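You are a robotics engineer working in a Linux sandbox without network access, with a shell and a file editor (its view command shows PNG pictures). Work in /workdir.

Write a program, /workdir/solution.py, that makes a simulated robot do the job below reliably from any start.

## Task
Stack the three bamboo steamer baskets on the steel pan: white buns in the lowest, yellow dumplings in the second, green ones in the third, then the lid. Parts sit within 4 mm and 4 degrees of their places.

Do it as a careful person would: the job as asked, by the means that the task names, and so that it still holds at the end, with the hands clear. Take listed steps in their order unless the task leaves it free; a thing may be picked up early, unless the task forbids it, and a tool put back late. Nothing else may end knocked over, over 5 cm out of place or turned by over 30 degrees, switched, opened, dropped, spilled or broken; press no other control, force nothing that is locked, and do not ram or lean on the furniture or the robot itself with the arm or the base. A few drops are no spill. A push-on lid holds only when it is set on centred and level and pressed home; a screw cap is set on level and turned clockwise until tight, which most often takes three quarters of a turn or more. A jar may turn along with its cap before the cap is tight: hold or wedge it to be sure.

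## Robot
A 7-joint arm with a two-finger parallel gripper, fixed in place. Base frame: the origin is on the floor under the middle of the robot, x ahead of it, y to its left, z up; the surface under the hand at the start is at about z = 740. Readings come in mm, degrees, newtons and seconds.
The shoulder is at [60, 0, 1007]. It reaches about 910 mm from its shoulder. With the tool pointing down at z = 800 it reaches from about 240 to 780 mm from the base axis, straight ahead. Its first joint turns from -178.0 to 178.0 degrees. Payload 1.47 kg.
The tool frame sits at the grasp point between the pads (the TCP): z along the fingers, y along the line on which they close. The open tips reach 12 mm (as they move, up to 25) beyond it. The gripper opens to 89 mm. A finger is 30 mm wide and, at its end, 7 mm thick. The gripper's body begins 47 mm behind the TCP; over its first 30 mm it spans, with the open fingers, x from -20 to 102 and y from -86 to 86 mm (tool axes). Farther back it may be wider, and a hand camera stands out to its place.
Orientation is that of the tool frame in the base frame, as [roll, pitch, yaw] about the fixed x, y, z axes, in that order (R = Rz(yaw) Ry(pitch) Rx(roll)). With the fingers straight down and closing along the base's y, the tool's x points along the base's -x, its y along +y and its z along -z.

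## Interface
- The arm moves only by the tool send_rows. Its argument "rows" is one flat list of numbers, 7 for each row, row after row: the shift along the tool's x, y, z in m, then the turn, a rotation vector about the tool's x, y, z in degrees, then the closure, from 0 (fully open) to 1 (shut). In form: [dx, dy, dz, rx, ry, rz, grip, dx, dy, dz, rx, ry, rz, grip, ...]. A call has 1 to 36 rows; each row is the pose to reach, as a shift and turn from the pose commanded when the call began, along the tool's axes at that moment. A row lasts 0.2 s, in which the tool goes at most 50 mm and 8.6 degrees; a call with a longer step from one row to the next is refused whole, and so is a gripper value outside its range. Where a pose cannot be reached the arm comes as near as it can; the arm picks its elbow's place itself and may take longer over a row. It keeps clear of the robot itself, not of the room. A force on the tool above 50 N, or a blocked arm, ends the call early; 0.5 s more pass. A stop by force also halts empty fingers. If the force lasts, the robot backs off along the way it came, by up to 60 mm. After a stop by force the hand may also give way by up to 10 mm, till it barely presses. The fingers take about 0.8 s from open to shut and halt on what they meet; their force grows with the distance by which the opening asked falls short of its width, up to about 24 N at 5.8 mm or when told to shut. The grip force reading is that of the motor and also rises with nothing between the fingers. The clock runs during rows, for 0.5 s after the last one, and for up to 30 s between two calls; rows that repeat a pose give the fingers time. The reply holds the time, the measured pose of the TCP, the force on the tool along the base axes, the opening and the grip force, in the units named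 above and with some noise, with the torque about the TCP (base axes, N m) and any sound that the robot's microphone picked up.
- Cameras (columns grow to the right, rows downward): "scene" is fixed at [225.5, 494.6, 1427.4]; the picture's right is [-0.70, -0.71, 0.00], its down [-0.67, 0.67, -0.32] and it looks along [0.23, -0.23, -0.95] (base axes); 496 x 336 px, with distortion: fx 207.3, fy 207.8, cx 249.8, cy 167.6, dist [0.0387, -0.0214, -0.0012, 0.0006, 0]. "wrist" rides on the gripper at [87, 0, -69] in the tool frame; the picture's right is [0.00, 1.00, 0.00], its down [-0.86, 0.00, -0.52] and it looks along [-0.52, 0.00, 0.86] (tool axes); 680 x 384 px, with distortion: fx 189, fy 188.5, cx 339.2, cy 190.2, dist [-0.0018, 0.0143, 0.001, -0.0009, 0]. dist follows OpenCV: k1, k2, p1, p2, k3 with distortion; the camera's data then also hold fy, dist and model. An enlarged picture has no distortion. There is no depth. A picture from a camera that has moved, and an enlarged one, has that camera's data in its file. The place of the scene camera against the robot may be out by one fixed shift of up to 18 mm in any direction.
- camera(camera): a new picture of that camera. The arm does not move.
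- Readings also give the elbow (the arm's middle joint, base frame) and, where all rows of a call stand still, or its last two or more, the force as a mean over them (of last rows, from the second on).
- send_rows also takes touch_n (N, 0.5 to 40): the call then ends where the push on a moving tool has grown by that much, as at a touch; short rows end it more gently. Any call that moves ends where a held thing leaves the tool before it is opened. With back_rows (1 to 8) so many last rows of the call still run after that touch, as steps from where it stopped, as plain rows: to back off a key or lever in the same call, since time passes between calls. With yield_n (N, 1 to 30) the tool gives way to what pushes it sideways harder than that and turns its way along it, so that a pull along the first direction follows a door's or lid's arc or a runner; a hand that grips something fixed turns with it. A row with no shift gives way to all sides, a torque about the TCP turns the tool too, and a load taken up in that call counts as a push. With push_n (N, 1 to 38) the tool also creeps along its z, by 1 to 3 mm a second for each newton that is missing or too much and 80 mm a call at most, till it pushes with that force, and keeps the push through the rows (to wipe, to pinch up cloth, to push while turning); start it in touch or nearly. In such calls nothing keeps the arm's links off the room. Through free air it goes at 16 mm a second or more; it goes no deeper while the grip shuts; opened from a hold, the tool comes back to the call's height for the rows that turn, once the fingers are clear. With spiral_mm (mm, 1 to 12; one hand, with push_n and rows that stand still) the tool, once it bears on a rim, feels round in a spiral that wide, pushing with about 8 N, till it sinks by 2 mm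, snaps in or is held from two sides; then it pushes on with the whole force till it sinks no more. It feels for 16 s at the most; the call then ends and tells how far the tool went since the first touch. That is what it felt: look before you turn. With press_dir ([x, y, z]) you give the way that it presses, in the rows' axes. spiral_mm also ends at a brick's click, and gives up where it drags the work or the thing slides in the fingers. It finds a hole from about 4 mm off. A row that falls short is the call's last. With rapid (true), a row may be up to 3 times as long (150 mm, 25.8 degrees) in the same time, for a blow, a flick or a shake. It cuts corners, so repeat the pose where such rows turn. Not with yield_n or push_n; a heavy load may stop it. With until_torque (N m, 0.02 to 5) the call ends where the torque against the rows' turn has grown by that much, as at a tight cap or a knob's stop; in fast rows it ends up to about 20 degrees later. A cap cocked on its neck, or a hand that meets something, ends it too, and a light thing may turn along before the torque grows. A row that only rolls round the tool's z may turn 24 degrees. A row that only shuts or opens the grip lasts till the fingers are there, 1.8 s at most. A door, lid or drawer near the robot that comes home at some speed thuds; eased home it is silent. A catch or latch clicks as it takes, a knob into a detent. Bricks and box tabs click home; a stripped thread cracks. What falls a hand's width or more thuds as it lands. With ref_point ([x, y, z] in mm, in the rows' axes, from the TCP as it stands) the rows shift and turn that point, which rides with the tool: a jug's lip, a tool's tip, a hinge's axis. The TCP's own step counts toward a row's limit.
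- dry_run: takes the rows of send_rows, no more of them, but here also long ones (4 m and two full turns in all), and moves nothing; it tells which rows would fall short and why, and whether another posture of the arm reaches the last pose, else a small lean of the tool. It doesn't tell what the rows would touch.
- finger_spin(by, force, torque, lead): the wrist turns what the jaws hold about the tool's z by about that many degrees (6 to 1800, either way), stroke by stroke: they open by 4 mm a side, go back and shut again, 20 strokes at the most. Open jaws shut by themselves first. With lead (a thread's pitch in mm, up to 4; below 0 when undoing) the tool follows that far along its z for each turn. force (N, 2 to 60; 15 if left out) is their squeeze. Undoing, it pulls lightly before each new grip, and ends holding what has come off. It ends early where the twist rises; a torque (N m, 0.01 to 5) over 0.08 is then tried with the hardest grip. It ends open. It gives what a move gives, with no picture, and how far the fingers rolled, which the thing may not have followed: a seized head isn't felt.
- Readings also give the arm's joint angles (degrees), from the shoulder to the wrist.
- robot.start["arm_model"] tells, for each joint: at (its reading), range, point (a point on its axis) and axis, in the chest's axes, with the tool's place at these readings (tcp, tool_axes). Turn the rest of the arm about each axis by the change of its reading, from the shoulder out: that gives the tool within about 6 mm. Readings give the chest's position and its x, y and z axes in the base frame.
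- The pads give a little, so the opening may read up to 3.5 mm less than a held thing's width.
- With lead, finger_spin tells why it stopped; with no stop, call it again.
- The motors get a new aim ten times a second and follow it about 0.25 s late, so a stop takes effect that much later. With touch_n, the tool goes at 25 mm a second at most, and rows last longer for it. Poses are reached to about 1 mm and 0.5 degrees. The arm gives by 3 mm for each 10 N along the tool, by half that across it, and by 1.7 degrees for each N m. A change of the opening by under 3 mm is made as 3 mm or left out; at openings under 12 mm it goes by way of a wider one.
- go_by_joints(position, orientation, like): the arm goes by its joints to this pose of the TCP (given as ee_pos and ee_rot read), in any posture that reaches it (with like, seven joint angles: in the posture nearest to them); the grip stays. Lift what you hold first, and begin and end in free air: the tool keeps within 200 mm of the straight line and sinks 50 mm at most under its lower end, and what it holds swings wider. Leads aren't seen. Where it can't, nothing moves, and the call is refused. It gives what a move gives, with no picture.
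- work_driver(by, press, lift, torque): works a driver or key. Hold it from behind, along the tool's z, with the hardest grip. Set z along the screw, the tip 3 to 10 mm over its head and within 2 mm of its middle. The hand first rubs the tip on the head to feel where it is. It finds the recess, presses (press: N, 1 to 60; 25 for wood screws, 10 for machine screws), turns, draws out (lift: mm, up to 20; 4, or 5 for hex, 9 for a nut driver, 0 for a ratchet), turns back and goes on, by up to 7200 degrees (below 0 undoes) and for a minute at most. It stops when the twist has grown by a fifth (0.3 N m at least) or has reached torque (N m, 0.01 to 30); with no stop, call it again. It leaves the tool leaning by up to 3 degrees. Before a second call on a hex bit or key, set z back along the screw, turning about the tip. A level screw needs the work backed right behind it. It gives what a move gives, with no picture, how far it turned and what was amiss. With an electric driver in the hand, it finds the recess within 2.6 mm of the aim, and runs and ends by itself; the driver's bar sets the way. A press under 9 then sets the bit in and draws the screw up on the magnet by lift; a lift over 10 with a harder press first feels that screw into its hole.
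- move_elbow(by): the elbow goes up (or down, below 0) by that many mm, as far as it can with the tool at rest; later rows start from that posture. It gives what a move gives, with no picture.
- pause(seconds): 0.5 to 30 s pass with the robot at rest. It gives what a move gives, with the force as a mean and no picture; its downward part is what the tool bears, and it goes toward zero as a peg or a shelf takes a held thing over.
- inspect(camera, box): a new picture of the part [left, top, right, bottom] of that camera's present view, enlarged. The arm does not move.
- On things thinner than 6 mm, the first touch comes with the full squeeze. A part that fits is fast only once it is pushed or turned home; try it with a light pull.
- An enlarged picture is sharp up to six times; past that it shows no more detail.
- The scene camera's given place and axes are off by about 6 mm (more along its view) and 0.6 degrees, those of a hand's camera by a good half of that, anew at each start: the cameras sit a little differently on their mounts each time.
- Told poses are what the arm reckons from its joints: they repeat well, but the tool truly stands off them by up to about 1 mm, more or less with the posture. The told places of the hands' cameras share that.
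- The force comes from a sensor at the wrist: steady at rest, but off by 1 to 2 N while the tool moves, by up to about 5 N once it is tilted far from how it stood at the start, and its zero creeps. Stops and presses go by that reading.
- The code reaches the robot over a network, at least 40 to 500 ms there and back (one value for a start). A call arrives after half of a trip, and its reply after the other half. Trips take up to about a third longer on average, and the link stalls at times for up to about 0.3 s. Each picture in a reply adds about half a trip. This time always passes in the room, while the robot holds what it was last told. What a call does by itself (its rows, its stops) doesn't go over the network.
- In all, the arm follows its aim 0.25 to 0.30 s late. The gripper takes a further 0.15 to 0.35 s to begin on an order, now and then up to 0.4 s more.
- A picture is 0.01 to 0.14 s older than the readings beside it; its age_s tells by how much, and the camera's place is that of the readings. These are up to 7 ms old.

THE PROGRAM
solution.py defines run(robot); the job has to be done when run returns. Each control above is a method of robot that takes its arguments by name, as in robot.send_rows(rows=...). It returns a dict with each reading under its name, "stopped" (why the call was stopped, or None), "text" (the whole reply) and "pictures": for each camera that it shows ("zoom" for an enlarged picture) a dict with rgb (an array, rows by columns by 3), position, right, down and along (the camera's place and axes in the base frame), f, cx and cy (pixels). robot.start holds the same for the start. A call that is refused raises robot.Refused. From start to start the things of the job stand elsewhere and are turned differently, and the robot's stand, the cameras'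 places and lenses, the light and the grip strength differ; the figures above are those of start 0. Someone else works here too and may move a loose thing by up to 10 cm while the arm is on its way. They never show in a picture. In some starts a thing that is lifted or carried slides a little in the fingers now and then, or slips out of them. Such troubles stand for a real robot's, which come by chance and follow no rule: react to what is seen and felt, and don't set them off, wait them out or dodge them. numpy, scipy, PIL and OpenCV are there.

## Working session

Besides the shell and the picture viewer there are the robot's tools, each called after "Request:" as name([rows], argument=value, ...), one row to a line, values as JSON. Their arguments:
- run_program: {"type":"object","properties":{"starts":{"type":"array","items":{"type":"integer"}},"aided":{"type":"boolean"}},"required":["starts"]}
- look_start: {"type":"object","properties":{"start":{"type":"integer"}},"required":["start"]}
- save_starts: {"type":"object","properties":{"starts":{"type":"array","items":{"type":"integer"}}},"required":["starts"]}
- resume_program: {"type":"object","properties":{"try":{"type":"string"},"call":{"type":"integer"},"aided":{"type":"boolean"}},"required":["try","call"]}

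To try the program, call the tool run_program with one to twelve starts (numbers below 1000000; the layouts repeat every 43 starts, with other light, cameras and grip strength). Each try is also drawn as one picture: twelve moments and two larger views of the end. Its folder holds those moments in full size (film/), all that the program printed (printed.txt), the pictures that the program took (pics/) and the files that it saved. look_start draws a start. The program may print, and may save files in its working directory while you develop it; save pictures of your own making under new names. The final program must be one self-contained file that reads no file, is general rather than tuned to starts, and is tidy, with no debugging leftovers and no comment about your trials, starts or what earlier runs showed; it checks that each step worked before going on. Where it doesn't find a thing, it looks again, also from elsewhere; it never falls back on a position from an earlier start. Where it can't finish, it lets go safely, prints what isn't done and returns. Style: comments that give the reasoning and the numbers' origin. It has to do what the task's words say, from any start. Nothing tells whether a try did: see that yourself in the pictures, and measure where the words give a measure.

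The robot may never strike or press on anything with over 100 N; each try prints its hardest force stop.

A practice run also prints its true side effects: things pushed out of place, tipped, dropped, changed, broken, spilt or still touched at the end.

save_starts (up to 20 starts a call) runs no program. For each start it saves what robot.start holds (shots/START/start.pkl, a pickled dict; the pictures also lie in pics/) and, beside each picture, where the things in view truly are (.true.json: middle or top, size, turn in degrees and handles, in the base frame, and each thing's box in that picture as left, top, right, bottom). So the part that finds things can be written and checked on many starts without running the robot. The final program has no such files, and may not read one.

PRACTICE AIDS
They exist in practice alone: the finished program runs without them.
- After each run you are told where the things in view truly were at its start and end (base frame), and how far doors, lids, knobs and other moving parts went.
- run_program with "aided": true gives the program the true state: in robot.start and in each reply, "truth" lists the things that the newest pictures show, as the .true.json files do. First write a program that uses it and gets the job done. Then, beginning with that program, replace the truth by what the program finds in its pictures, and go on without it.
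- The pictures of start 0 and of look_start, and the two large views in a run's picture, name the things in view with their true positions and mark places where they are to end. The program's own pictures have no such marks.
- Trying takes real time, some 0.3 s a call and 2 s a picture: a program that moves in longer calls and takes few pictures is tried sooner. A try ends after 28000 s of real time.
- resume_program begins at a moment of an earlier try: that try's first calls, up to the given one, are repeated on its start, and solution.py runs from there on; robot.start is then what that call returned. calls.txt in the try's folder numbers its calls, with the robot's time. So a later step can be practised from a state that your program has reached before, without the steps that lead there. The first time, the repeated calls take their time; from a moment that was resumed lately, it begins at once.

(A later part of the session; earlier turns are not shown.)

```bash
cd /workdir && ls && cat dev/mk.sh && cat src/a_base.py src/b_vision.py
```

```text
dev
pics
runs
shots
solution.py
src
start0
#!/bin/sh
cd /workdir; cat src/a_base.py src/b_vision.py src/c_arm.py src/d_plan.py src/e_job.py > solution.py
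[ "$1" = final ] || cat dev/dbg.py >> solution.py
python3 -c "import ast;ast.parse(open('solution.py').read())" && wc -l solution.py
"""Build the dim sum steamer: pan, basket, buns, basket, yellow dumplings, basket, green dumplings, lid.

Everything is found with the wrist camera, which is first calibrated on the spot. Each thing is
looked at again right before it is gripped and after it is set down, and is gripped anew if it
does not sit as the leaflet draws it. Lengths are in mm and angles in degrees.

A pose is a 4x4 matrix with z up. A thing's origin is the middle of its foot. The hand's origin
is the TCP, with x towards the wrist camera and y along the line on which the fingers close.
"""
from dataclasses import dataclass

import cv2
import numpy as np
from scipy.ndimage import gaussian_filter1d
from scipy.optimize import least_squares
from scipy.spatial import ConvexHull
from scipy.spatial.transform import Rotation


class Trouble(Exception):
    """The job cannot be finished."""


    """A step did not work out: look again and repeat it."""


# ---------------------------------------------------------------- geometry

def pose(x=0.0, y=0.0, z=0.0, yaw=0.0, lean=0.0, roll=0.0):
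    """Poses from numbers or arrays. A positive lean raises the +x side, a positive roll the +y side."""
    x, y, z, yaw, lean, roll = np.broadcast_arrays(x, y, z, yaw, lean, roll)
    angles = np.stack([yaw, -lean, roll], -1).reshape(-1, 3)
    out = np.zeros(x.shape + (4, 4))
    out[..., :3, :3] = Rotation.from_euler("ZYX", angles, degrees=True).as_matrix().reshape(x.shape + (3, 3))
    out[..., 3] = np.stack([x, y, z, np.ones(x.shape)], -1)
    return out


def numbers(at):
    """x, y, z, yaw, lean and roll of one pose."""
    yaw, pitch, roll = Rotation.from_matrix(at[:3, :3]).as_euler("ZYX", degrees=True)
    return np.array([*at[:3, 3], yaw, -pitch, roll])


def moved(at, points):
    """Points of a pose's own frame in the base frame (for many poses: one set for each)."""
    return points @ np.swapaxes(at[..., :3, :3], -1, -2) + at[..., None, :3, 3]


def raised(at, by):
    return pose(z=by) @ at


def yaw_of(at):
    return np.degrees(np.arctan2(at[..., 1, 0], at[..., 0, 0]))


def tilt_of(at):
    return np.degrees(np.arccos(np.clip(at[..., 2, 2], -1, 1)))


def apart(a, b):
    """Level distance between two poses."""
    return np.linalg.norm(a[..., :2, 3] - b[..., :2, 3], axis=-1)


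def wrap(angle, period=360):
    return (angle + period / 2) % period - period / 2


def unit(angle):
    """Level unit vectors at these headings."""
    a = np.radians(angle)
    return np.stack([np.cos(a), np.sin(a), np.zeros_like(a)], -1)


def every(*choices):
    """All combinations of the choices, as one flat array for each."""
    return [grid.ravel() for grid in np.meshgrid(*choices, indexing="ij")]


# ---------------------------------------------------------------- the things

@dataclass(frozen=True, eq=False)
class Kind:
    name: str
    count: int
    radius: float
    height: float
    solids: tuple        # upright shapes that bound it; see `solid`
    period: float = 0    # the turn after which it looks the same; 0 if it is round
    rings: tuple = ()    # (radius, height) of the circular edges that show from above
    width: float = 0     # between the pads, not squeezed
    hold: float = 0      # the opening asked for to hold it
    slack: tuple = ()    # how much wider the fingers may open to pass over it, the roomiest first
    tips: float = 0      # the fingertips' height over its foot when it is gripped
    places: tuple = (0,)  # headings of its places on the stack, from the pan's x axis
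    spread: float = 0    # their distance from the stack's axis


def solid(radius, top, a=0j, b=0j, hollow=-99):
    """All that is lower than `top` and between `hollow` and `radius` from the line a-b (x + iy)."""
    return a, b, hollow, radius, top


# Sizes are measured on the things. The places are read off the leaflet's drawings: the pan's handles
# lie along its y axis, and so do the baskets' slats. Food is held with about 0.6 N, some four times its weight's need.
# A green dumpling is widest at its foot and has to be gripped there. A yellow one is gripped high, so
# that the thick part of the fingers passes over its neighbours.
PAN = Kind("pan", 1, 79, 54, (solid(79, 54), solid(13, 42, -12 + 95j, 12 + 95j), solid(13, 42, -12 - 95j, 12 - 95j)),
           180, ((78.4, 54), (64.9, 54), (62.8, 52)))
BASKET = Kind("basket", 3, 69, 57, (solid(69.5, 57, hollow=62),),
              180, ((69.3, 57), (64.2, 57), (62.6, 55)), width=8, slack=(22,), tips=29)
LID = Kind("lid", 1, 69, 53, (solid(69.5, 30), solid(13, 53)),
           180, ((69.2, 24), (64.2, 24)), width=26, slack=(20,), tips=33)
BUN = Kind("white bun", 3, 22, 31, (solid(22.3, 18), solid(18, 25), solid(10, 31)),
           width=44, hold=42.8, slack=(10, 5), tips=3.5, places=(-90, 30, 150), spread=32)
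YELLOW = Kind("yellow dumpling", 4, 16.5, 32, (solid(16.5, 27), solid(8, 32)), 0, ((13, 27), (3.4, 31.3)),
              width=33, hold=32.1, slack=(10, 5), tips=11, places=(-67.5, 22.5, 112.5, 202.5), spread=32)
GREEN = Kind("green dumpling", 3, 26, 28, (solid(14, 14, -5, 5), solid(9, 14, -17, 17), solid(6, 28, -15, 15)), 360,
             width=28, hold=26.8, slack=(10, 4), tips=2.3, places=(-90, 30, 150), spread=33.5)
CORNERS = (98 + 143j, -98 + 143j, -98 - 143j, 98 - 143j)
TRAY = Kind("tray", 1, 176, 12, tuple(solid(2, 12, CORNERS[i - 1], CORNERS[i]) for i in range(4)), 180)
FOODS = (BUN, YELLOW, GREEN)

COUNTER = 740            # the counter's height, as the job gives it
NEST = 8                 # a basket's or the lid's foot sinks this far into what is under it
STACK_HEIGHT = 246       # from the counter to the top of the lid's knob
BASKET_FLOOR = 11        # top of the slats over the foot
WALL_MIDDLE = 65.3       # radius at which flat pads meet a basket's wall
DOT_HEIGHT = 31.3        # middle of the red dot on a yellow dumpling
TRAY_HALF = (100, 145)   # half the tray's width and length
TRAY_FLOOR = 4


@dataclass(eq=False)
class Thing:
    kind: Kind
    at: np.ndarray

    def solids(self):
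        rows = np.array(self.kind.solids, complex)
        rows[:, :2] = rows[:, :2] * np.exp(1j * np.radians(yaw_of(self.at))) + complex(*self.at[:2, 3])
        rows[:, 4] += self.at[2, 3] + self.kind.radius * np.sin(np.radians(tilt_of(self.at)))
        return rows


def envelope(kind):
    """Points of a round cage that holds a thing: its lower edge first, then its upper edge."""
    ring = unit(np.arange(0, 360, 15)) * kind.radius
    return np.vstack([ring, ring + (0, 0, kind.rings[0][1] if kind is LID else kind.height)])


def distances(points, solids):
    """For each point and each solid: how far beside it and how far over it the point is (below 0 within)."""
    a, b = solids[:, 0], solids[:, 1]
    hollow, radius, top = solids[:, 2:].real.T
    offset = (points[..., 0] + 1j * points[..., 1])[..., None] - a
    share = np.clip((offset * np.conj(b - a)).real / (np.abs(b - a) ** 2 + 1e-9), 0, 1)
    distance = np.abs(offset - share * (b - a))
    return np.maximum(distance - radius, hollow - distance), points[..., 2, None] - top


def bun_body():
    """Points on a bun: a dome, widest 9 mm over its flat foot."""
    around, rise = every(np.arange(0, 360, 10), np.radians(np.arange(-30, 90, 10)))
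    radius = 22.3 * np.cos(rise) ** np.where(rise > 0, 0.85, 1)
    return unit(around) * radius[:, None] + np.outer(9 + np.where(rise > 0, 19, 18) * np.sin(rise), (0, 0, 1))


def green_body():
    """Points on a green dumpling: long along x, bulging towards -y, with a crest on top."""
    along = np.sin(np.linspace(-np.pi / 2, np.pi / 2, 25))
    full = np.maximum(1 - along ** 2, 0)
    x, middle, half, crest = 25.2 * along, 3.5 - 3.9 * full, 14 * full ** 0.46, 23.7 * full ** 0.41
    layers = [(side * wide, z) for side in (-1, 1) for wide, z in ((0.85, 0), (1, 5.1), (0.94, 5.1 + 0.24 * crest))]
    return np.vstack([np.c_[x, middle + wide * half, z + 0 * x] for wide, z in layers + [(0, 5.1 + crest)]])


BODIES = {BUN: bun_body(), GREEN: green_body()}


# ---------------------------------------------------------------- the hand's shape

OPEN = 88.8                          # widest opening; the opening falls linearly with the closure
TOOL = np.diag([1.0, -1, -1, 1])     # turns the hand's frame into the robot's tool frame, and back


def tip_length(gap):
    """How far the fingertips reach under the TCP; they swing on links (measured by touch)."""
    return np.interp(gap, (0, 13, 27, 34, 44, 58, 71, 89), (24.5, 25, 24.8, 24.6, 23.8, 21.6, 18.4, 12.3))


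def finger_boxes(gap):
    """Both fingers as boxes (low corner, high corner); they thicken in steps from the tip up."""
    tip, steps = -tip_length(gap), ((7, 0, 17), (10.5, 17, 40), (15.5, 40, 55), (28, 55, 70), (42, 70, 85))
    return [((-15, side * gap / 2, tip + low), (15, side * (gap / 2 + thick), tip + high))
            for side in (-1, 1) for thick, low, high in steps]


# The gripper's body, the camera, the box opposite the camera and the wrist.
BODY_BOXES = [((-25, -55, 47), (25, 55, 70)), ((25, -22, 47), (105, 22, 70)),
              ((-70, -22, 65), (-25, 22, 70)), ((-50, -55, 100), (50, 55, 160))]


def undersides(boxes, step):
    """Points on the boxes' lower faces, which is where the hand would meet things that stand on the counter."""
    def spaced(a, b):
        return np.linspace(a, b, int(np.ceil(abs(b - a) / step)) + 1)
    return np.vstack([np.column_stack(every(spaced(low[0], high[0]), spaced(low[1], high[1]), [low[2]]))
                      for low, high in boxes])


def hand_points(gap):
    """Points of the slim ends of the fingers, and points of the bulk above them."""
    boxes = finger_boxes(gap)
    slim = [box for box in boxes if box[0][2] + tip_length(gap) < 50]
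    return undersides(slim, 7.5), undersides([box for box in boxes if box not in slim] + BODY_BOXES, 22)


# ---------------------------------------------------------------- pictures

def log_colours(rgb):
    """Brightness, red over green and green over blue, as logarithms: the last two ignore light and shade."""
    level = np.log(cv2.GaussianBlur(rgb.astype(np.float32), (0, 0), 0.7) + 6)
    return np.dstack([level.mean(2), level[..., 0] - level[..., 1], level[..., 1] - level[..., 2]])


def colour_cast(picture):
    """The camera's cast. Counter and walls are grey and fill most of a wide picture."""
    colours = log_colours(picture["rgb"])
    rows, columns = colours.shape[:2]
    cast = np.median(colours[:rows * 3 // 5, columns // 7:-columns // 7], axis=(0, 1))
    return cast * np.float32([0, 1, 1])


# Measured (red over green, green over blue): bamboo (0.2, 0.37), tray (-0.14, -0.24), bun (0.02, 0.05),
# green dumpling (-0.2, 0.5), a yellow dumpling's pink top (0.2, 0.07) and its red dot (0.76, 0.65).
GREENNESS = np.float32([0, -2, 1])    # about 0.9 on a green dumpling, and 0 on both bamboo and the tray


def is_bamboo(c):
    return (c[..., 1] > 0.04) & (c[..., 1] < 0.45) & (c[..., 2] > 0.2) & (c[..., 2] < 0.7)


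def is_blue(c):
    return c[..., 1] + c[..., 2] < -0.19


def is_grey(c):
    return (np.abs(c[..., 1]) < 0.12) & (c[..., 2] > -0.1) & (c[..., 2] < 0.2)


def is_green(c):
    return (c @ GREENNESS > 0.3) & (c[..., 1] < 0.13) & (c[..., 2] > 0.1)


def is_pink(c):
    return (c[..., 1] > 0.08) & (c[..., 1] > c[..., 2] - 0.03)


def is_dot(c):
    return (c[..., 1] > 0.48) & (c[..., 2] > 0.25)


def camera_pose(picture):
    at = np.eye(4)
    at[:3] = np.column_stack([picture[key] for key in ("right", "down", "along", "position")])
    return at


def pixels(picture, camera, points):
    """Where points show in a picture taken from this camera pose, and their depth."""
    local = (points - camera[:3, 3]) @ camera[:3, :3]
    depth = np.maximum(local[..., 2], 1.0)
    # The lens model only holds within the picture, whose corners lie about 2.1 focal lengths out.
    x, y = np.clip(local[..., 0] / depth, -2.2, 2.2), np.clip(local[..., 1] / depth, -2.2, 2.2)
    k1, k2, p1, p2, k3 = picture.get("dist", (0,) * 5)
    r2 = x * x + y * y
    gain = 1 + r2 * (k1 + r2 * (k2 + r2 * k3))
    x, y = x * gain + 2 * p1 * x * y + p2 * (r2 + 2 * x * x), y * gain + 2 * p2 * x * y + p1 * (r2 + 2 * y * y)
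    return np.stack([picture["cx"] + picture["f"] * x, picture["cy"] + picture.get("fy", picture["f"]) * y], -1), depth


class View:
    """A picture with the pose of its camera."""

    def __init__(self, picture, camera, cast):
        self.picture, self.camera = picture, camera
        self.colours = log_colours(picture["rgb"]) - cast
        self.clear = np.ones(self.colours.shape[:2], np.float32)

    def project(self, points):
        return pixels(self.picture, self.camera, points)[0]

    def grain(self, points):
        """The size of a pixel at these points."""
        return pixels(self.picture, self.camera, points)[1] / self.picture["f"]

    def hide(self, points):
        """Disregard the part of the picture that a convex body of these points covers."""
        cv2.fillConvexPoly(self.clear, cv2.convexHull(self.project(points).astype(np.int32)), 0.0)

    def sample(self, points):
        """Colours at a 2D array of points, and whether each point is in clear view."""
        where = self.project(points).astype(np.float32)
        return (cv2.remap(self.colours, where, None, cv2.INTER_LINEAR, borderMode=cv2.BORDER_REPLICATE),
                cv2.remap(self.clear, where, None, cv2.INTER_LINEAR) > 0.99)


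class Plan:
    """A view redrawn as if seen straight from above, true to scale at the height of `centre`."""

    def __init__(self, view, centre, half, step):
        self.step = step
        offsets = np.arange(-half, half + step / 2, step)
        self.x, self.y = np.meshgrid(offsets, offsets)
        self.points = np.dstack([self.x, self.y, 0 * self.x]) + centre
        self.colours, self.seen = view.sample(self.points)

    def slopes(self, blur):
        """Gradients of the three colour channels as complex numbers, whose angle is a heading."""
        smooth = cv2.GaussianBlur(self.colours, (0, 0), blur / self.step)
        dy, dx = np.gradient(smooth, self.step, axis=(0, 1))
        return dx + 1j * dy

    def blobs(self, mask, least, most):
        """The points of each connected patch whose area lies in this range."""
        count, labels, stats, _ = cv2.connectedComponentsWithStats((mask & self.seen).astype(np.uint8))
        return [self.points[labels == i] for i in range(1, count)
                if least <= stats[i, cv2.CC_STAT_AREA] * self.step ** 2 <= most]

    def circles(self, radii, least):
        """Centres round which the edges run along circles of these radii, the best first."""
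        slopes = self.slopes(max(self.step, 1.0))
        # Squaring makes dark-to-light and light-to-dark alike; 0.012 per mm is the slope of mere grain.
        field = (slopes ** 2).sum(2) / ((np.abs(slopes) ** 2).sum(2) + 0.012 ** 2) * self.seen
        n = int(max(radii) / self.step) + 3
        offset = self.step * (np.arange(-n, n + 1) + 1j * np.arange(-n, n + 1)[:, None])
        band = sum(np.exp(-((np.abs(offset) - r) / (1.5 * self.step)) ** 2) for r in radii)
        band /= band.sum()
        kernel = band * np.exp(2j * np.angle(offset))

        def summed(image, weights):
            return cv2.filter2D(image.astype(np.float32), -1, weights, borderType=cv2.BORDER_CONSTANT)
        share = summed(self.seen, band)
        score = (summed(field.real, kernel.real) + summed(field.imag, kernel.imag)) / np.maximum(share, 0.5)
        peaks = (score >= cv2.dilate(score, np.ones((n, n), np.uint8))) & (score > least)
        return self.points[peaks][np.argsort(-score[peaks])]


# ---------------------------------------------------------------- finding things

def outline(view, kind, at):
    """A thing's edges in its own frame: points (station, edge, xyz) and an outward direction per station."""
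    if kind.rings:
        normals = unit(np.arange(0, 360, 3.0))
        return np.stack([normals * r + (0, 0, z) for r, z in kind.rings], 1), normals
    body = BODIES[kind]
    corners = body[ConvexHull(view.project(moved(at, body))).vertices]
    corners = np.vstack([corners, corners[:1]])
    length = np.r_[0, np.cumsum(np.linalg.norm(np.diff(corners, axis=0), axis=1))]
    points = np.column_stack([np.interp(np.linspace(0, length[-1], 72, endpoint=False), length, c) for c in corners.T])
    eye = (np.linalg.inv(at) @ view.camera)[:3, 3]
    normals = np.cross(np.roll(points, -1, 0) - np.roll(points, 1, 0), points - eye)
    normals *= np.sign(((points - body.mean(0)) * normals).sum(1))[:, None] / np.linalg.norm(normals, axis=1)[:, None]
    return points[:, None], normals


def edge_offsets(view, points, normals, reach):
    """For each station: how far along its normal the edges fit best, how strong they are, and if it is in view."""
    grain = float(np.median(view.grain(points)))
    step = max(0.15, 0.4 * grain)
    shifts = np.arange(-reach - 2 * grain - 1, reach + 2 * grain + 1, step)
    lines = points[:, :, None] + normals[:, None, None] * shifts[:, None]
    colours, seen = view.sample(lines.reshape(-1, len(shifts), 3))
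    slope = gaussian_filter1d(colours, max(0.3, 0.8 * grain) / step, axis=1, order=1, mode="nearest") / step
    # The square root lets several faint edges in the right spacing outweigh a single strong one.
    strength = np.sqrt(np.linalg.norm(slope * (1, 1.5, 1.5), axis=2)).reshape(lines.shape[:3]).mean(1)
    best = np.argmax(strength * (np.abs(shifts) <= reach) * (1 - 0.2 * (shifts / reach) ** 2), axis=1)
    return shifts[best], strength[np.arange(len(best)), best], seen.reshape(lines.shape[:3]).all((1, 2))


# Which of a pose's six numbers a fit may change.
LEVEL, TURNED, RAISED, SLID, SWUNG = (0, 1), (0, 1, 3), (0, 1, 2), (0, 2), (0, 2, 4)


def fit(view, kind, at, free=LEVEL, reaches=(7, 4, 2.5), frame=None):
    """Move a pose until the thing's edges lie on the picture's; along the axes of `frame`, or else level ones."""
    frame = pose(*at[:3, 3]) if frame is None else frame
    within, change = np.linalg.inv(frame) @ at, np.zeros(6)
    for reach in reaches:
        own, normals = outline(view, kind, at)
        points, normals = moved(at, own), normals @ at[:3, :3].T
        offsets, _, seen = edge_offsets(view, points, normals, reach)
        if seen.mean() < 0.2:
            break
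        own, points, normals, offsets = own[seen, 0], points[seen, 0], normals[seen], offsets[seen]
        found = view.project(points + normals * offsets[:, None])
        # Misses are taken across the edge in the picture, and scaled to mm at the thing.
        along = view.project(points + np.cross(normals, at[:3, 2]) * bool(kind.rings)) - view.project(points)
        out = view.project(points + normals) - view.project(points)
        out -= along * ((out * along).sum(1) / ((along ** 2).sum(1) + 1e-9))[:, None]
        out *= (view.grain(points) / np.linalg.norm(out, axis=1))[:, None]

        def misses(x):
            # The last unknown grows the outline: blur makes a bright thing look a little larger.
            change[list(free)] = x[:-1]
            shown = view.project(moved(frame @ pose(*change) @ within, own))
            return np.r_[((shown - found) * out).sum(1) + x[-1], 0.01 * x[:-1], x[-1] * (1 if free is LEVEL else 10)]
        misses(least_squares(misses, np.r_[change[list(free)], 0], loss="cauchy", f_scale=reach / 6, x_scale=1.0,
                             xtol=1e-3, ftol=1e-4).x)
        at = frame @ pose(*change) @ within
    return at


def agreement(view, kind, at):
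    """The share of a thing's outline along which the clearest edge for some way round lies on it."""
    own, normals = outline(view, kind, at)
    if kind is GREEN:
        # Its crest can show more clearly than its shaded foot, so it is judged by colour: green within, none without.
        colours, seen = view.sample(moved(at, own + normals[:, None] * [[-2.5], [3]]))
        green = is_green(colours)[seen.all(1)]
        return np.mean(green[:, 0] & ~green[:, 1]) if len(green) > 0.2 * len(own) else 0.0
    close = 0.8 + 0.6 * view.grain(at[:3, 3])
    offsets, _, seen = edge_offsets(view, moved(at, own), normals @ at[:3, :3].T, 4 * close)
    if seen.mean() < 0.2:
        return 0.0
    return np.mean(np.abs(offsets[seen] - np.clip(np.median(offsets[seen]), -0.8 * close, 0.8 * close)) < close)


def share_of(view, test, at, radii, height):
    """The share of points on these circles round a pose whose colour passes a test."""
    colours, seen = view.sample(moved(at, np.stack([unit(np.arange(0, 360, 10)) * r + (0, 0, height) for r in radii])))
    return test(colours)[seen].mean() if seen.any() else 0.0


def looks_like(view, kind, at):
    """Whether the colours within a fitted outline are those of this kind of thing."""
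    if kind is PAN:
        return min(share_of(view, is_grey, at, radii, PAN.height) for radii in ((68, 72, 76), (15, 30, 45, 60))) > 0.7
    if kind is BUN:
        return share_of(view, is_grey, at, (4, 9, 14), 20) > 0.8
    if kind is YELLOW:
        return share_of(view, is_pink, at, (6, 8), 29) > 0.6
    if kind is GREEN:
        return share_of(view, is_green, at, (3, 7), 14) > 0.8
    rim = kind.rings[0][1]
    if share_of(view, is_bamboo, at, (66,), rim) < 0.7:
        return False
    # The lid is as bright as its rim all over; a basket's shaded inside is far darker (by about 0.6).
    colours, seen = view.sample(moved(at, np.stack([unit(np.arange(0, 360, 5)) * r + (0, 0, rim) for r in (66.5, 25, 35, 45, 50)])))
    if not seen[1:].any():
        return False
    hollow = np.median(colours[0, seen[0], 0]) - np.percentile(colours[1:, :, 0][seen[1:]], 30) > 0.25
    return hollow == (kind is BASKET)


def refind(view, kind, at, least=0.55):
    """The exact pose of a thing that stands within a few mm of this one, or None."""
    at = fit(view, kind, at, TURNED if kind is GREEN else LEVEL)
    return at if agreement(view, kind, at) > least and looks_like(view, kind, at) else None


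def find(view, kind, centre, half):
    """Poses of all things of a kind that stand at the height of `centre` and within `half` of it."""
    height = {BUN: 11, GREEN: 8, YELLOW: DOT_HEIGHT}.get(kind) or kind.rings[0][1]
    step = max(0.5 if kind is YELLOW else 1.0, (half + kind.radius) / 350)
    plan = Plan(view, np.add(centre, (0, 0, height)), half + kind.radius, step)
    if kind is YELLOW:
        guesses = [pose(*blob.mean(0)) for blob in plan.blobs(is_dot(plan.colours), 10, 110)]
    elif kind is GREEN:
        guesses = [pose(*blob.mean(0), long_axis(blob)) for blob in plan.blobs(is_green(plan.colours), 600, 2600)]
    else:
        radii = [BUN.radius + 0.7] if kind is BUN else [r for r, _ in kind.rings[:2]]
        guesses = [pose(*point) for point in plan.circles(radii, 0.3)[:12]]
    found = []
    for guess in guesses:
        guess = raised(guess, -height)
        if kind is GREEN:
            guess = right_way_round(view, guess)
        at = refind(view, kind, guess, 0.72)
        if at is not None and all(apart(at, other) > kind.radius / 2 for other in found):
            found.append(at)
    return found


def long_axis(points):
    spread = points[:, :2] - points[:, :2].mean(0)
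    return np.degrees(np.angle(((spread[:, 0] + 1j * spread[:, 1]) ** 2).sum())) / 2


def right_way_round(view, at):
    """Of a green dumpling's two possible headings, the one whose bulge is on the side where the picture has it."""
    def miss(trial):
        own, normals = outline(view, GREEN, trial)
        offsets, _, seen = edge_offsets(view, moved(trial, own), normals @ trial[:3, :3].T, 2.5)
        return np.minimum(np.abs(offsets - np.median(offsets)), 1.5)[seen].sum() / max(seen.sum(), 1)
    return min((fit(view, GREEN, at @ pose(yaw=turn), TURNED) for turn in (0, 180)), key=miss)


def edge_heading(view, at, height, radii, blur, fold):
    """The heading across the edges in a ring round a pose; they repeat `fold` times in a full turn."""
    plan = Plan(view, moved(at, np.array([[0, 0, height]]))[0], radii[1] + 3 * blur, 0.5)
    slope = plan.slopes(blur)[..., 0]
    radius = np.hypot(plan.x, plan.y)
    use = plan.seen & (radius >= radii[0]) & (radius < radii[1])
    return np.degrees(np.angle((np.abs(slope) ** 2 * np.exp(1j * fold * np.angle(slope)))[use].sum())) / fold


def handle_outline(view, kind, at):
    """The pan's two wire handles, laid out as `outline` does: both sides of each straight piece."""
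    pieces = [((-14, 104.5), (14, 104.5)), ((20.5, 85), (18.5, 99)), ((-20.5, 85), (-18.5, 99))]
    points, normals = [], []
    for side in (-1, 1):
        for a, b in side * np.array(pieces):
            normal = np.array([b[1] - a[1], a[0] - b[0], 0]) / np.linalg.norm(b - a)
            for p in np.linspace(a, b, 10):
                points.append([np.r_[p, 39] + normal * edge for edge in (-2.3, 2.3)])
                normals.append(normal)
    return np.array(points), np.array(normals)


def with_heading(view, kind, at):
    """The pose turned to the pan's handles, a basket's slats or the lid's weave, as seen from above."""
    if kind is BASKET:
        yaw = edge_heading(view, at, BASKET_FLOOR, (0, 46), 0.7, 2)
    elif kind is LID:
        # The weave's squares give the axes; its broad stripes, which run at 45 degrees, tell x from y.
        squares, stripes = edge_heading(view, at, 27, (20, 54), 0.5, 4), edge_heading(view, at, 27, (20, 50), 4, 2) + 45
        yaw = stripes + wrap(squares - stripes, 90)
    else:
        own, normals = handle_outline(view, kind, at)

        def strength_at(yaw):
            trial = pose(*at[:3, 3], yaw)
            _, strength, seen = edge_offsets(view, moved(trial, own), normals @ trial[:3, :3].T, 0.8)
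            return (strength * seen).sum()
        yaw = max(np.arange(0, 180, 1.5), key=strength_at)
        yaw = max(yaw + np.arange(-1.5, 1.6, 0.25), key=strength_at)
    q = numbers(at)
    return pose(*q[:3], yaw) if tilt_of(at) < 0.1 else at @ pose(yaw=yaw - q[3])


def find_tray(view, centre, half):
    """The tray's pose from its blue patch, or None unless its whole outline is in view."""
    plan = Plan(view, np.add(centre, (0, 0, TRAY.height - 2)), half, max(1.0, half / 400))
    blue = cv2.morphologyEx(is_blue(plan.colours).astype(np.uint8), cv2.MORPH_OPEN, np.ones((3, 3), np.uint8))
    for blob in plan.blobs(blue > 0, 25e3, 75e3):
        middle, size, yaw = cv2.minAreaRect(blob[:, :2].astype(np.float32))
        if np.abs(np.sort(size) - 2 * np.array(TRAY_HALF)).max() < 14:
            return pose(*middle, centre[2], yaw + 90 * (size[0] > size[1]))
    return None
```

```bash
cd /workdir && cat src/c_arm.py src/d_plan.py
```

```text
# ---------------------------------------------------------------- the arm

class Arm:
    """Moves the hand and keeps track of where it is. A path is an array with the `numbers` of its poses."""

    # The hand's own frame puts the wrist joint 247 mm over the TCP and 76 mm to the side of it,
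    # and upper arm and forearm stretch to 648.8 mm (from the arm's model).
    WRIST_UP, WRIST_SIDE, STRETCH_LIMITS = 247, 76, (190, 640)
    TWIST_LIMIT = 155    # the last joint turns by 175 either way; a lean takes up some of that

    def __init__(self, robot):
        start = robot.start
        self.robot, self.asked_gap = robot, OPEN
        self.sag = 0.0    # how much lower the hand stands than the robot tells
        self.shoulder = start["chest position"] + np.dot(start["arm_model"]["point"][0], start["chest axes"])
        self.note(start)

    def note(self, reply, aim=None):
        """Rows count from the pose last commanded. It is known only from the aim and the reading: take their mean."""
        self.reply, self.gap = reply, reply["finger_gap"]
        told = pose(*reply["ee_pos"], reply["ee_rot"][2], -reply["ee_rot"][1], reply["ee_rot"][0])
        self.at = self.measured = raised(told @ TOOL, -self.sag)
        if aim is not None and not reply["stopped"] and self.distance_to(aim) < 3:
            self.at = aim @ pose(*numbers(np.linalg.inv(aim) @ self.measured) / 2)

    def distance_to(self, at):
        return np.linalg.norm((self.measured - at)[:3, 3])

    def heading(self, at):
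        offset = at[..., :3, 3] - self.shoulder
        return np.degrees(np.arctan2(offset[..., 1], offset[..., 0]))

    def twist(self, hands):
        """How far the last joint is from its middle, where the camera is on the side away from the robot."""
        return wrap(yaw_of(hands) - self.heading(hands))

    def stretch(self, hands):
        """The distance from the shoulder to the wrist joint."""
        up = hands[..., :3, 2]
        offset = hands[..., :3, 3] + self.WRIST_UP * up - self.shoulder
        along = (offset * up).sum(-1)
        return np.hypot(along, np.linalg.norm(offset - along[..., None] * up, axis=-1) - self.WRIST_SIDE)

    def out_of_reach(self, hands):
        stretch = self.stretch(hands)
        return np.abs(stretch - np.clip(stretch, *self.STRETCH_LIMITS))

    def line(self, goal, pivot=(0, 0, 0)):
        """The path to a pose on which the hand's point `pivot` goes straight and the last joint stays in its range."""
        ends, joint = np.array([numbers(self.at), numbers(goal)]), self.reply["joint angles"][6]
        ends[:, 3] = (self.heading(self.at) - joint + wrap(self.twist(self.at) + joint),
                      self.heading(goal) + self.twist(goal))
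        path = np.linspace(*ends, 41)
        swing = pose(0, 0, 0, *path[:, 3:].T)[:, :3, :3] @ pivot
        path[:, :3] += np.linspace(swing[0], swing[-1], len(path)) - swing
        return path

    def send(self, poses, **options):
        """One row for each pose. Tells why the call was stopped, if it was."""
        steps = np.linalg.inv(self.at @ TOOL) @ poses @ TOOL
        turns = Rotation.from_matrix(steps[:, :3, :3]).as_rotvec(degrees=True)
        rows = np.column_stack([steps[:, :3, 3] / 1000, turns, np.full(len(poses), 1 - self.asked_gap / OPEN)])
        self.note(self.robot.send_rows(rows=rows.ravel().tolist(), **options), poses[-1])
        return self.reply["stopped"]

    def follow(self, legs, pace):
        """Go along these paths at up to `pace` mm and 7 degrees a row, easing in and out of each."""
        calls = [[]]
        for path in legs:
            steps = np.diff(path, axis=0)
            rows = np.r_[0, np.cumsum(np.maximum(np.linalg.norm(steps[:, :3], axis=1) / pace,
                                                 np.linalg.norm(steps[:, 3:], axis=1) / 7))]
            if rows[-1] < 0.005:
                continue
            # A call's turn has to stay under half a circle, so long paths go in pieces.
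            marks = np.linspace(0, rows[-1], int(rows[-1] / 20) + 2)
            for low, high in zip(marks, marks[1:]):
                speeds = np.convolve(np.ones(int(high - low) + 1), np.ones(3))
                at = low + (high - low) * np.r_[np.cumsum(speeds) / speeds.sum(), 1]
                if len(calls[-1]) + len(at) > 36 or (low > 0 and calls[-1]):
                    calls.append([])
                calls[-1] += list(pose(*(np.interp(at, rows, column) for column in path.T)))
        for poses in filter(None, calls):
            if self.send(np.array(poses)):
                raise Again(self.reply["stopped"])

    def feel_down(self, goal, beyond=0):
        """Creep down to a pose close by, or so far beyond it, until a touch. Tells how far above it the hand stayed."""
        unloaded = self.reply["force"][2]
        for _ in range(3):
            path = self.line(raised(goal, -beyond))
            # A stop takes effect a row late, and the arm presses with 3 N more for each mm: hence the short rows.
            count = min(int((self.distance_to(goal) + beyond) / 2.2) + 1, 35)
            shares = np.r_[1:count + 1, count] / count
            self.send(pose(*(path[0] + shares[:, None] * (path[-1] - path[0])).T), touch_n=2.7)
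            short = self.measured[2, 3] - goal[2, 3]
            # The force reads up to 2 N off while the tool moves, so an early stop with no load is tried again.
            if short < 2.5 or self.reply["force"][2] > unloaded + 1.2:
                break
        return short

    def rise(self, by):
        self.follow([self.line(raised(self.at, by))], 15)

    def grip(self, gap):
        self.asked_gap = gap
        self.send(np.array([self.at] * 2))

    def pinch(self, gap):
        """Close on soft food until it is just felt, and tell if it was. Pressed deeper, the fingers hunt and dent it."""
        wide = self.asked_gap
        # The opening cannot be changed by less than 3 mm, so each narrower try starts from wide open again.
        for narrower in (0, 0.2, 0.5, 0.9, 1.4, 2, 2.7):
            forces = []
            for _ in range(4):
                self.grip(gap - narrower)
                forces.append(self.reply["grasp_force"])
            # One reading is 0.3 N off, and empty fingers read 0.07 N on average.
            if np.mean(forces) > 0.25:
                return True
            self.grip(wide)
        return False


class Eyes:
    """The wrist camera."""

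    def __init__(self, robot, arm):
        self.robot, self.arm, self.lens = robot, arm, robot.start["pictures"]["wrist"]
        # The camera's told place strays from the hand's by over 1 mm, so it is reckoned from the hand's pose.
        self.mount = self.told_mount = np.linalg.inv(arm.measured) @ camera_pose(self.lens)
        self.cast = None

    def view(self, point=None, half=0):
        """A picture of all that is in view, or an enlarged one of what lies within `half` of a point."""
        if point is None:
            picture = self.robot.camera(camera="wrist")["pictures"]["wrist"]
        else:
            ring = point + half * unit(np.arange(0, 360, 15))
            where = pixels(self.lens, self.arm.measured @ self.mount, ring)[0]
            size = np.array(self.lens["rgb"].shape[1::-1])
            low = np.clip(where.min(0), 0, size - 40)
            box = np.r_[low, np.clip(where.max(0), low + 40, size)]
            picture = self.robot.inspect(camera="wrist", box=[int(edge) for edge in box])["pictures"]["zoom"]
        if self.cast is None:
            self.cast = colour_cast(picture)
        view = View(picture, self.arm.measured @ self.mount, self.cast)
        for low, high in finger_boxes(self.arm.gap) + BODY_BOXES[:1]:
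            view.hide(moved(self.arm.measured, np.column_stack(every(*zip(low, high)))))
        return view

    def calibrate(self, sightings, dots):
        """Find how the camera sits on the hand from pictures of the same dots, taken with the hand turned.

        Each sighting is the hand's pose, a picture, the dots' numbers and their pixels. Tells the typical miss.
        """
        def misses(x):
            mount, shifts = self.told_mount @ pose(*x[:6]), x[7:7 + 2 * len(dots)].reshape(-1, 2)
            points = dots + np.column_stack([shifts, np.full(len(dots), x[6])])
            out = []
            for hand, picture, which, seen in sightings:
                expected, depth = pixels(picture, hand @ mount, points[which])
                out.append((expected - seen) * depth[:, None] / picture["f"])
            # Each miss is scaled by its likely size: 0.4 mm for a dot, 3 mm and 0.25 degrees for the mount.
            return np.r_[np.vstack(out).ravel() / 0.4, x[:3] / 3, x[3:6] / 0.25, x[6] / 0.5]
        solved = least_squares(misses, np.zeros(7 + 2 * len(dots)), loss="soft_l1", f_scale=2)
        self.mount = self.told_mount @ pose(*solved.x[:6])
        return 0.4 * np.percentile(np.abs(solved.fun[:-7]), 70)


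# ---------------------------------------------------------------- planning

def grips(kind):
    """Ways to hold a thing: the hand's poses in the thing's frame, and a cost for each."""
    up = pose(z=tip_length(kind.hold))
    if kind is BASKET:
        # Anywhere on the wall, with the camera to either side. A lean turns about the middle of the pads.
        around, side, lean = every(np.arange(0, 360, 10), (-90, 90), (-10, 0, 10, 20, 30))
        x, y, _ = WALL_MIDDLE * unit(around).T
        half = (kind.height - kind.tips) / 2
        return pose(x, y, kind.tips + half, around + side, lean) @ raised(up, -half), (lean / 12) ** 2
    if kind is LID:
        yaw, lean, roll, shift = every(np.arange(0, 360, 15), (0, 7, 14, 21), [0], [0])
    elif kind is GREEN:
        yaw, lean, roll, shift = every((0, 180), (-6, 0, 6), (-8, 0, 8), (-3, 0, 3))
    else:
        yaw, lean, roll, shift = every([0], (-5, 0, 5, 10, 15, 20, 25), [0], (-3, 0, 3))
    # A tilt lowers one corner of the fingertips, so the hand stays higher by that much.
    z = kind.tips + 14 * np.abs(np.sin(np.radians(lean))) + 16 * np.abs(np.sin(np.radians(roll)))
    cost = (lean / (4 if kind is GREEN else 12)) ** 2 + (roll / 3) ** 2 + (shift / 4) ** 2
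    return pose(yaw=yaw) @ pose(shift, 0, z, 0, lean, roll) @ up, cost


def settings(kind, places):
    """Poses in which a thing may be let go at these places (in the frame of its seat), and a cost for each."""
    if kind not in FOODS:
        # One that cannot be turned right in this grip is set on as it comes, and turned in a second grip.
        yaw = np.arange(0, 360, 30)
        return pose(yaw=yaw), 30.0 * (yaw % kind.period != 0)
    # Food may be let go a little tilted, which gains reach or keeps the fingers off the wall. It settles flat.
    if kind is GREEN:
        place, yaw, lean, roll = every(places, [90], (-6, 0, 6), (0, -4, -7, -10))
    else:
        place, yaw, lean, roll = every(places, np.arange(0, 360, 15), (-10, -5, 0, 5), [0])
    x, y, _ = kind.spread * unit(place).T
    z = 0.8 + 0.7 * kind.radius * np.abs(np.sin(np.radians(lean))) + 14 * np.abs(np.sin(np.radians(roll)))
    return pose(x, y, z, place + yaw, lean, roll), (lean / 5) ** 2 + (roll / 7) ** 2


class Room:
    """What is known to stand on the counter, and the ways that this leaves open for the hand."""

    def __init__(self, arm):
        self.arm = arm
        self.loose = []     # things that stand by themselves
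        self.stack = []     # the pan and the parts that sit well on it, from the bottom up
        self.on_top = []    # what rests on the stack and belongs to the step in hand
        # Walls and the leaflet are not mapped. The hand keeps within the outline of the robot's own place,
        # its own at the start and all things seen, and so stays off them.
        self.free = np.vstack([arm.shoulder + 200 * unit(np.arange(0, 360, 30)), moved(arm.measured, hand_points(OPEN)[1])])
        self.widen(self.free)

    def widen(self, points):
        hull = ConvexHull(np.vstack([self.free, points])[:, :2])
        self.free, self.borders = np.vstack([self.free, points])[hull.vertices], hull.equations

    def outside(self, points):
        return np.maximum((points[..., :2] @ self.borders[:, :2].T + self.borders[:, 2]).max(-1), 0)

    def of(self, kind):
        return [thing for thing in self.loose if thing.kind is kind]

    def add(self, thing):
        """Whatever was on the map in its place is this same thing, or has gone."""
        def group(kind):
            return kind in FOODS, kind is TRAY
        within = 20 if thing.kind in FOODS else np.inf if thing.kind is TRAY else 100
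        self.loose = [other for other in self.loose
                      if group(other.kind) != group(thing.kind) or apart(other.at, thing.at) > within] + [thing]
        corners = np.array([(c.real, c.imag, 0) for c in CORNERS])
        self.widen(moved(thing.at, corners if thing.kind is TRAY else envelope(thing.kind)))

    def on_tray(self, at):
        return any((np.abs((np.linalg.inv(tray.at) @ at)[:2, 3]) < TRAY_HALF).all() for tray in self.of(TRAY))

    def solids(self, points, without=None, margin=30):
        """The solids that come near these points."""
        rows = np.vstack([np.array([solid(0, 0)], complex)] +
                         [thing.solids() for thing in self.loose + self.stack + self.on_top if thing is not without])
        points = points.reshape(-1, 3)
        near = (np.maximum(*distances(points[::len(points) // 1500 + 1], rows)) < margin).any(0)
        near[0] = True
        return rows[near]

    def clearance(self, points, without):
        solids = self.solids(points, without)
        return np.concatenate([np.maximum(*distances(part, solids)).min((1, 2))
                               for part in np.array_split(points, len(points) // 200 + 1)])

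    def awkwardness(self, hands, gap, via=(), without=None):
        """A cost for each hand pose, endless where the arm cannot take it or the poses `via` that lead to it."""
        cost = 0.5 * (self.arm.twist(hands) / 150) ** 2
        for at in (hands, *via):
            cost += 0.5 * (np.maximum(self.arm.stretch(at) - 600, 0) / 40) ** 2
            cost[(self.arm.out_of_reach(at) > 0) | (np.abs(self.arm.twist(at)) > Arm.TWIST_LIMIT)] = np.inf
        possible = np.isfinite(cost)
        if possible.any():
            slim, bulk = (moved(hands[possible], points) for points in hand_points(gap))
            # The fingers should have 6 mm of room and need 1; the bulk of the hand should have 14.
            room = self.clearance(slim, without)
            cost[possible] += ((np.maximum(6 - room, 0) / 2) ** 2 + 25 * np.maximum(1 - room, 0)
                               + (np.maximum(14 - self.clearance(bulk, without), 0) / 5) ** 2
                               + (self.outside(bulk).max(1) / 15) ** 2)
        return cost

    def route(self, goal, cargo):
        """Three legs to a pose: straight up, across over everything, straight down.

        `cargo` holds the points of what is carried, in the hand's frame.
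        """
        arm = self.arm
        slim, bulk = hand_points(max(arm.gap, arm.asked_gap))
        points = np.vstack([slim[::3], bulk, cargo])
        line = arm.line(goal, cargo.mean(0) if len(cargo) else np.zeros(3))
        inward = -unit(arm.heading(pose(*line.T))) * np.sin(np.linspace(0, np.pi, len(line)))[:, None] ** 0.7
        options = []
        for bow in (0, 40, 80, 160, -60):
            path = line.copy()
            path[:, :3] += bow * inward
            swept = moved(pose(*path.T), points)
            beside, over = distances(swept, self.solids(swept * (1, 1, 0)))
            # 12 mm over all that is within 20, and over anything loose that may have been moved into the way.
            lift = np.maximum(np.where(beside < 20, 12 - over, 0).max((1, 2)), COUNTER + 69 - swept[..., 2].min(1))
            gone = np.r_[0, np.cumsum(np.linalg.norm(np.diff(swept[..., :2], axis=0), axis=2).max(1))]
            # Heights change no steeper than 1 to 1, so the cargo stays low as long as it can.
            path[:, 2] = (path[:, 2] + np.maximum(lift, 0) - np.abs(gone - gone[:, None])).max(1)
            outside = self.outside(swept).max(1)
            options.append((arm.out_of_reach(pose(*path.T)).max() + outside.max() - outside[[0, -1]].max()
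                            + abs(bow) / 20, path))
        path = min(options, key=lambda option: option[0])[1]
        return np.array([line[0], path[0]]), path, np.array([path[-1], line[-1]])
```

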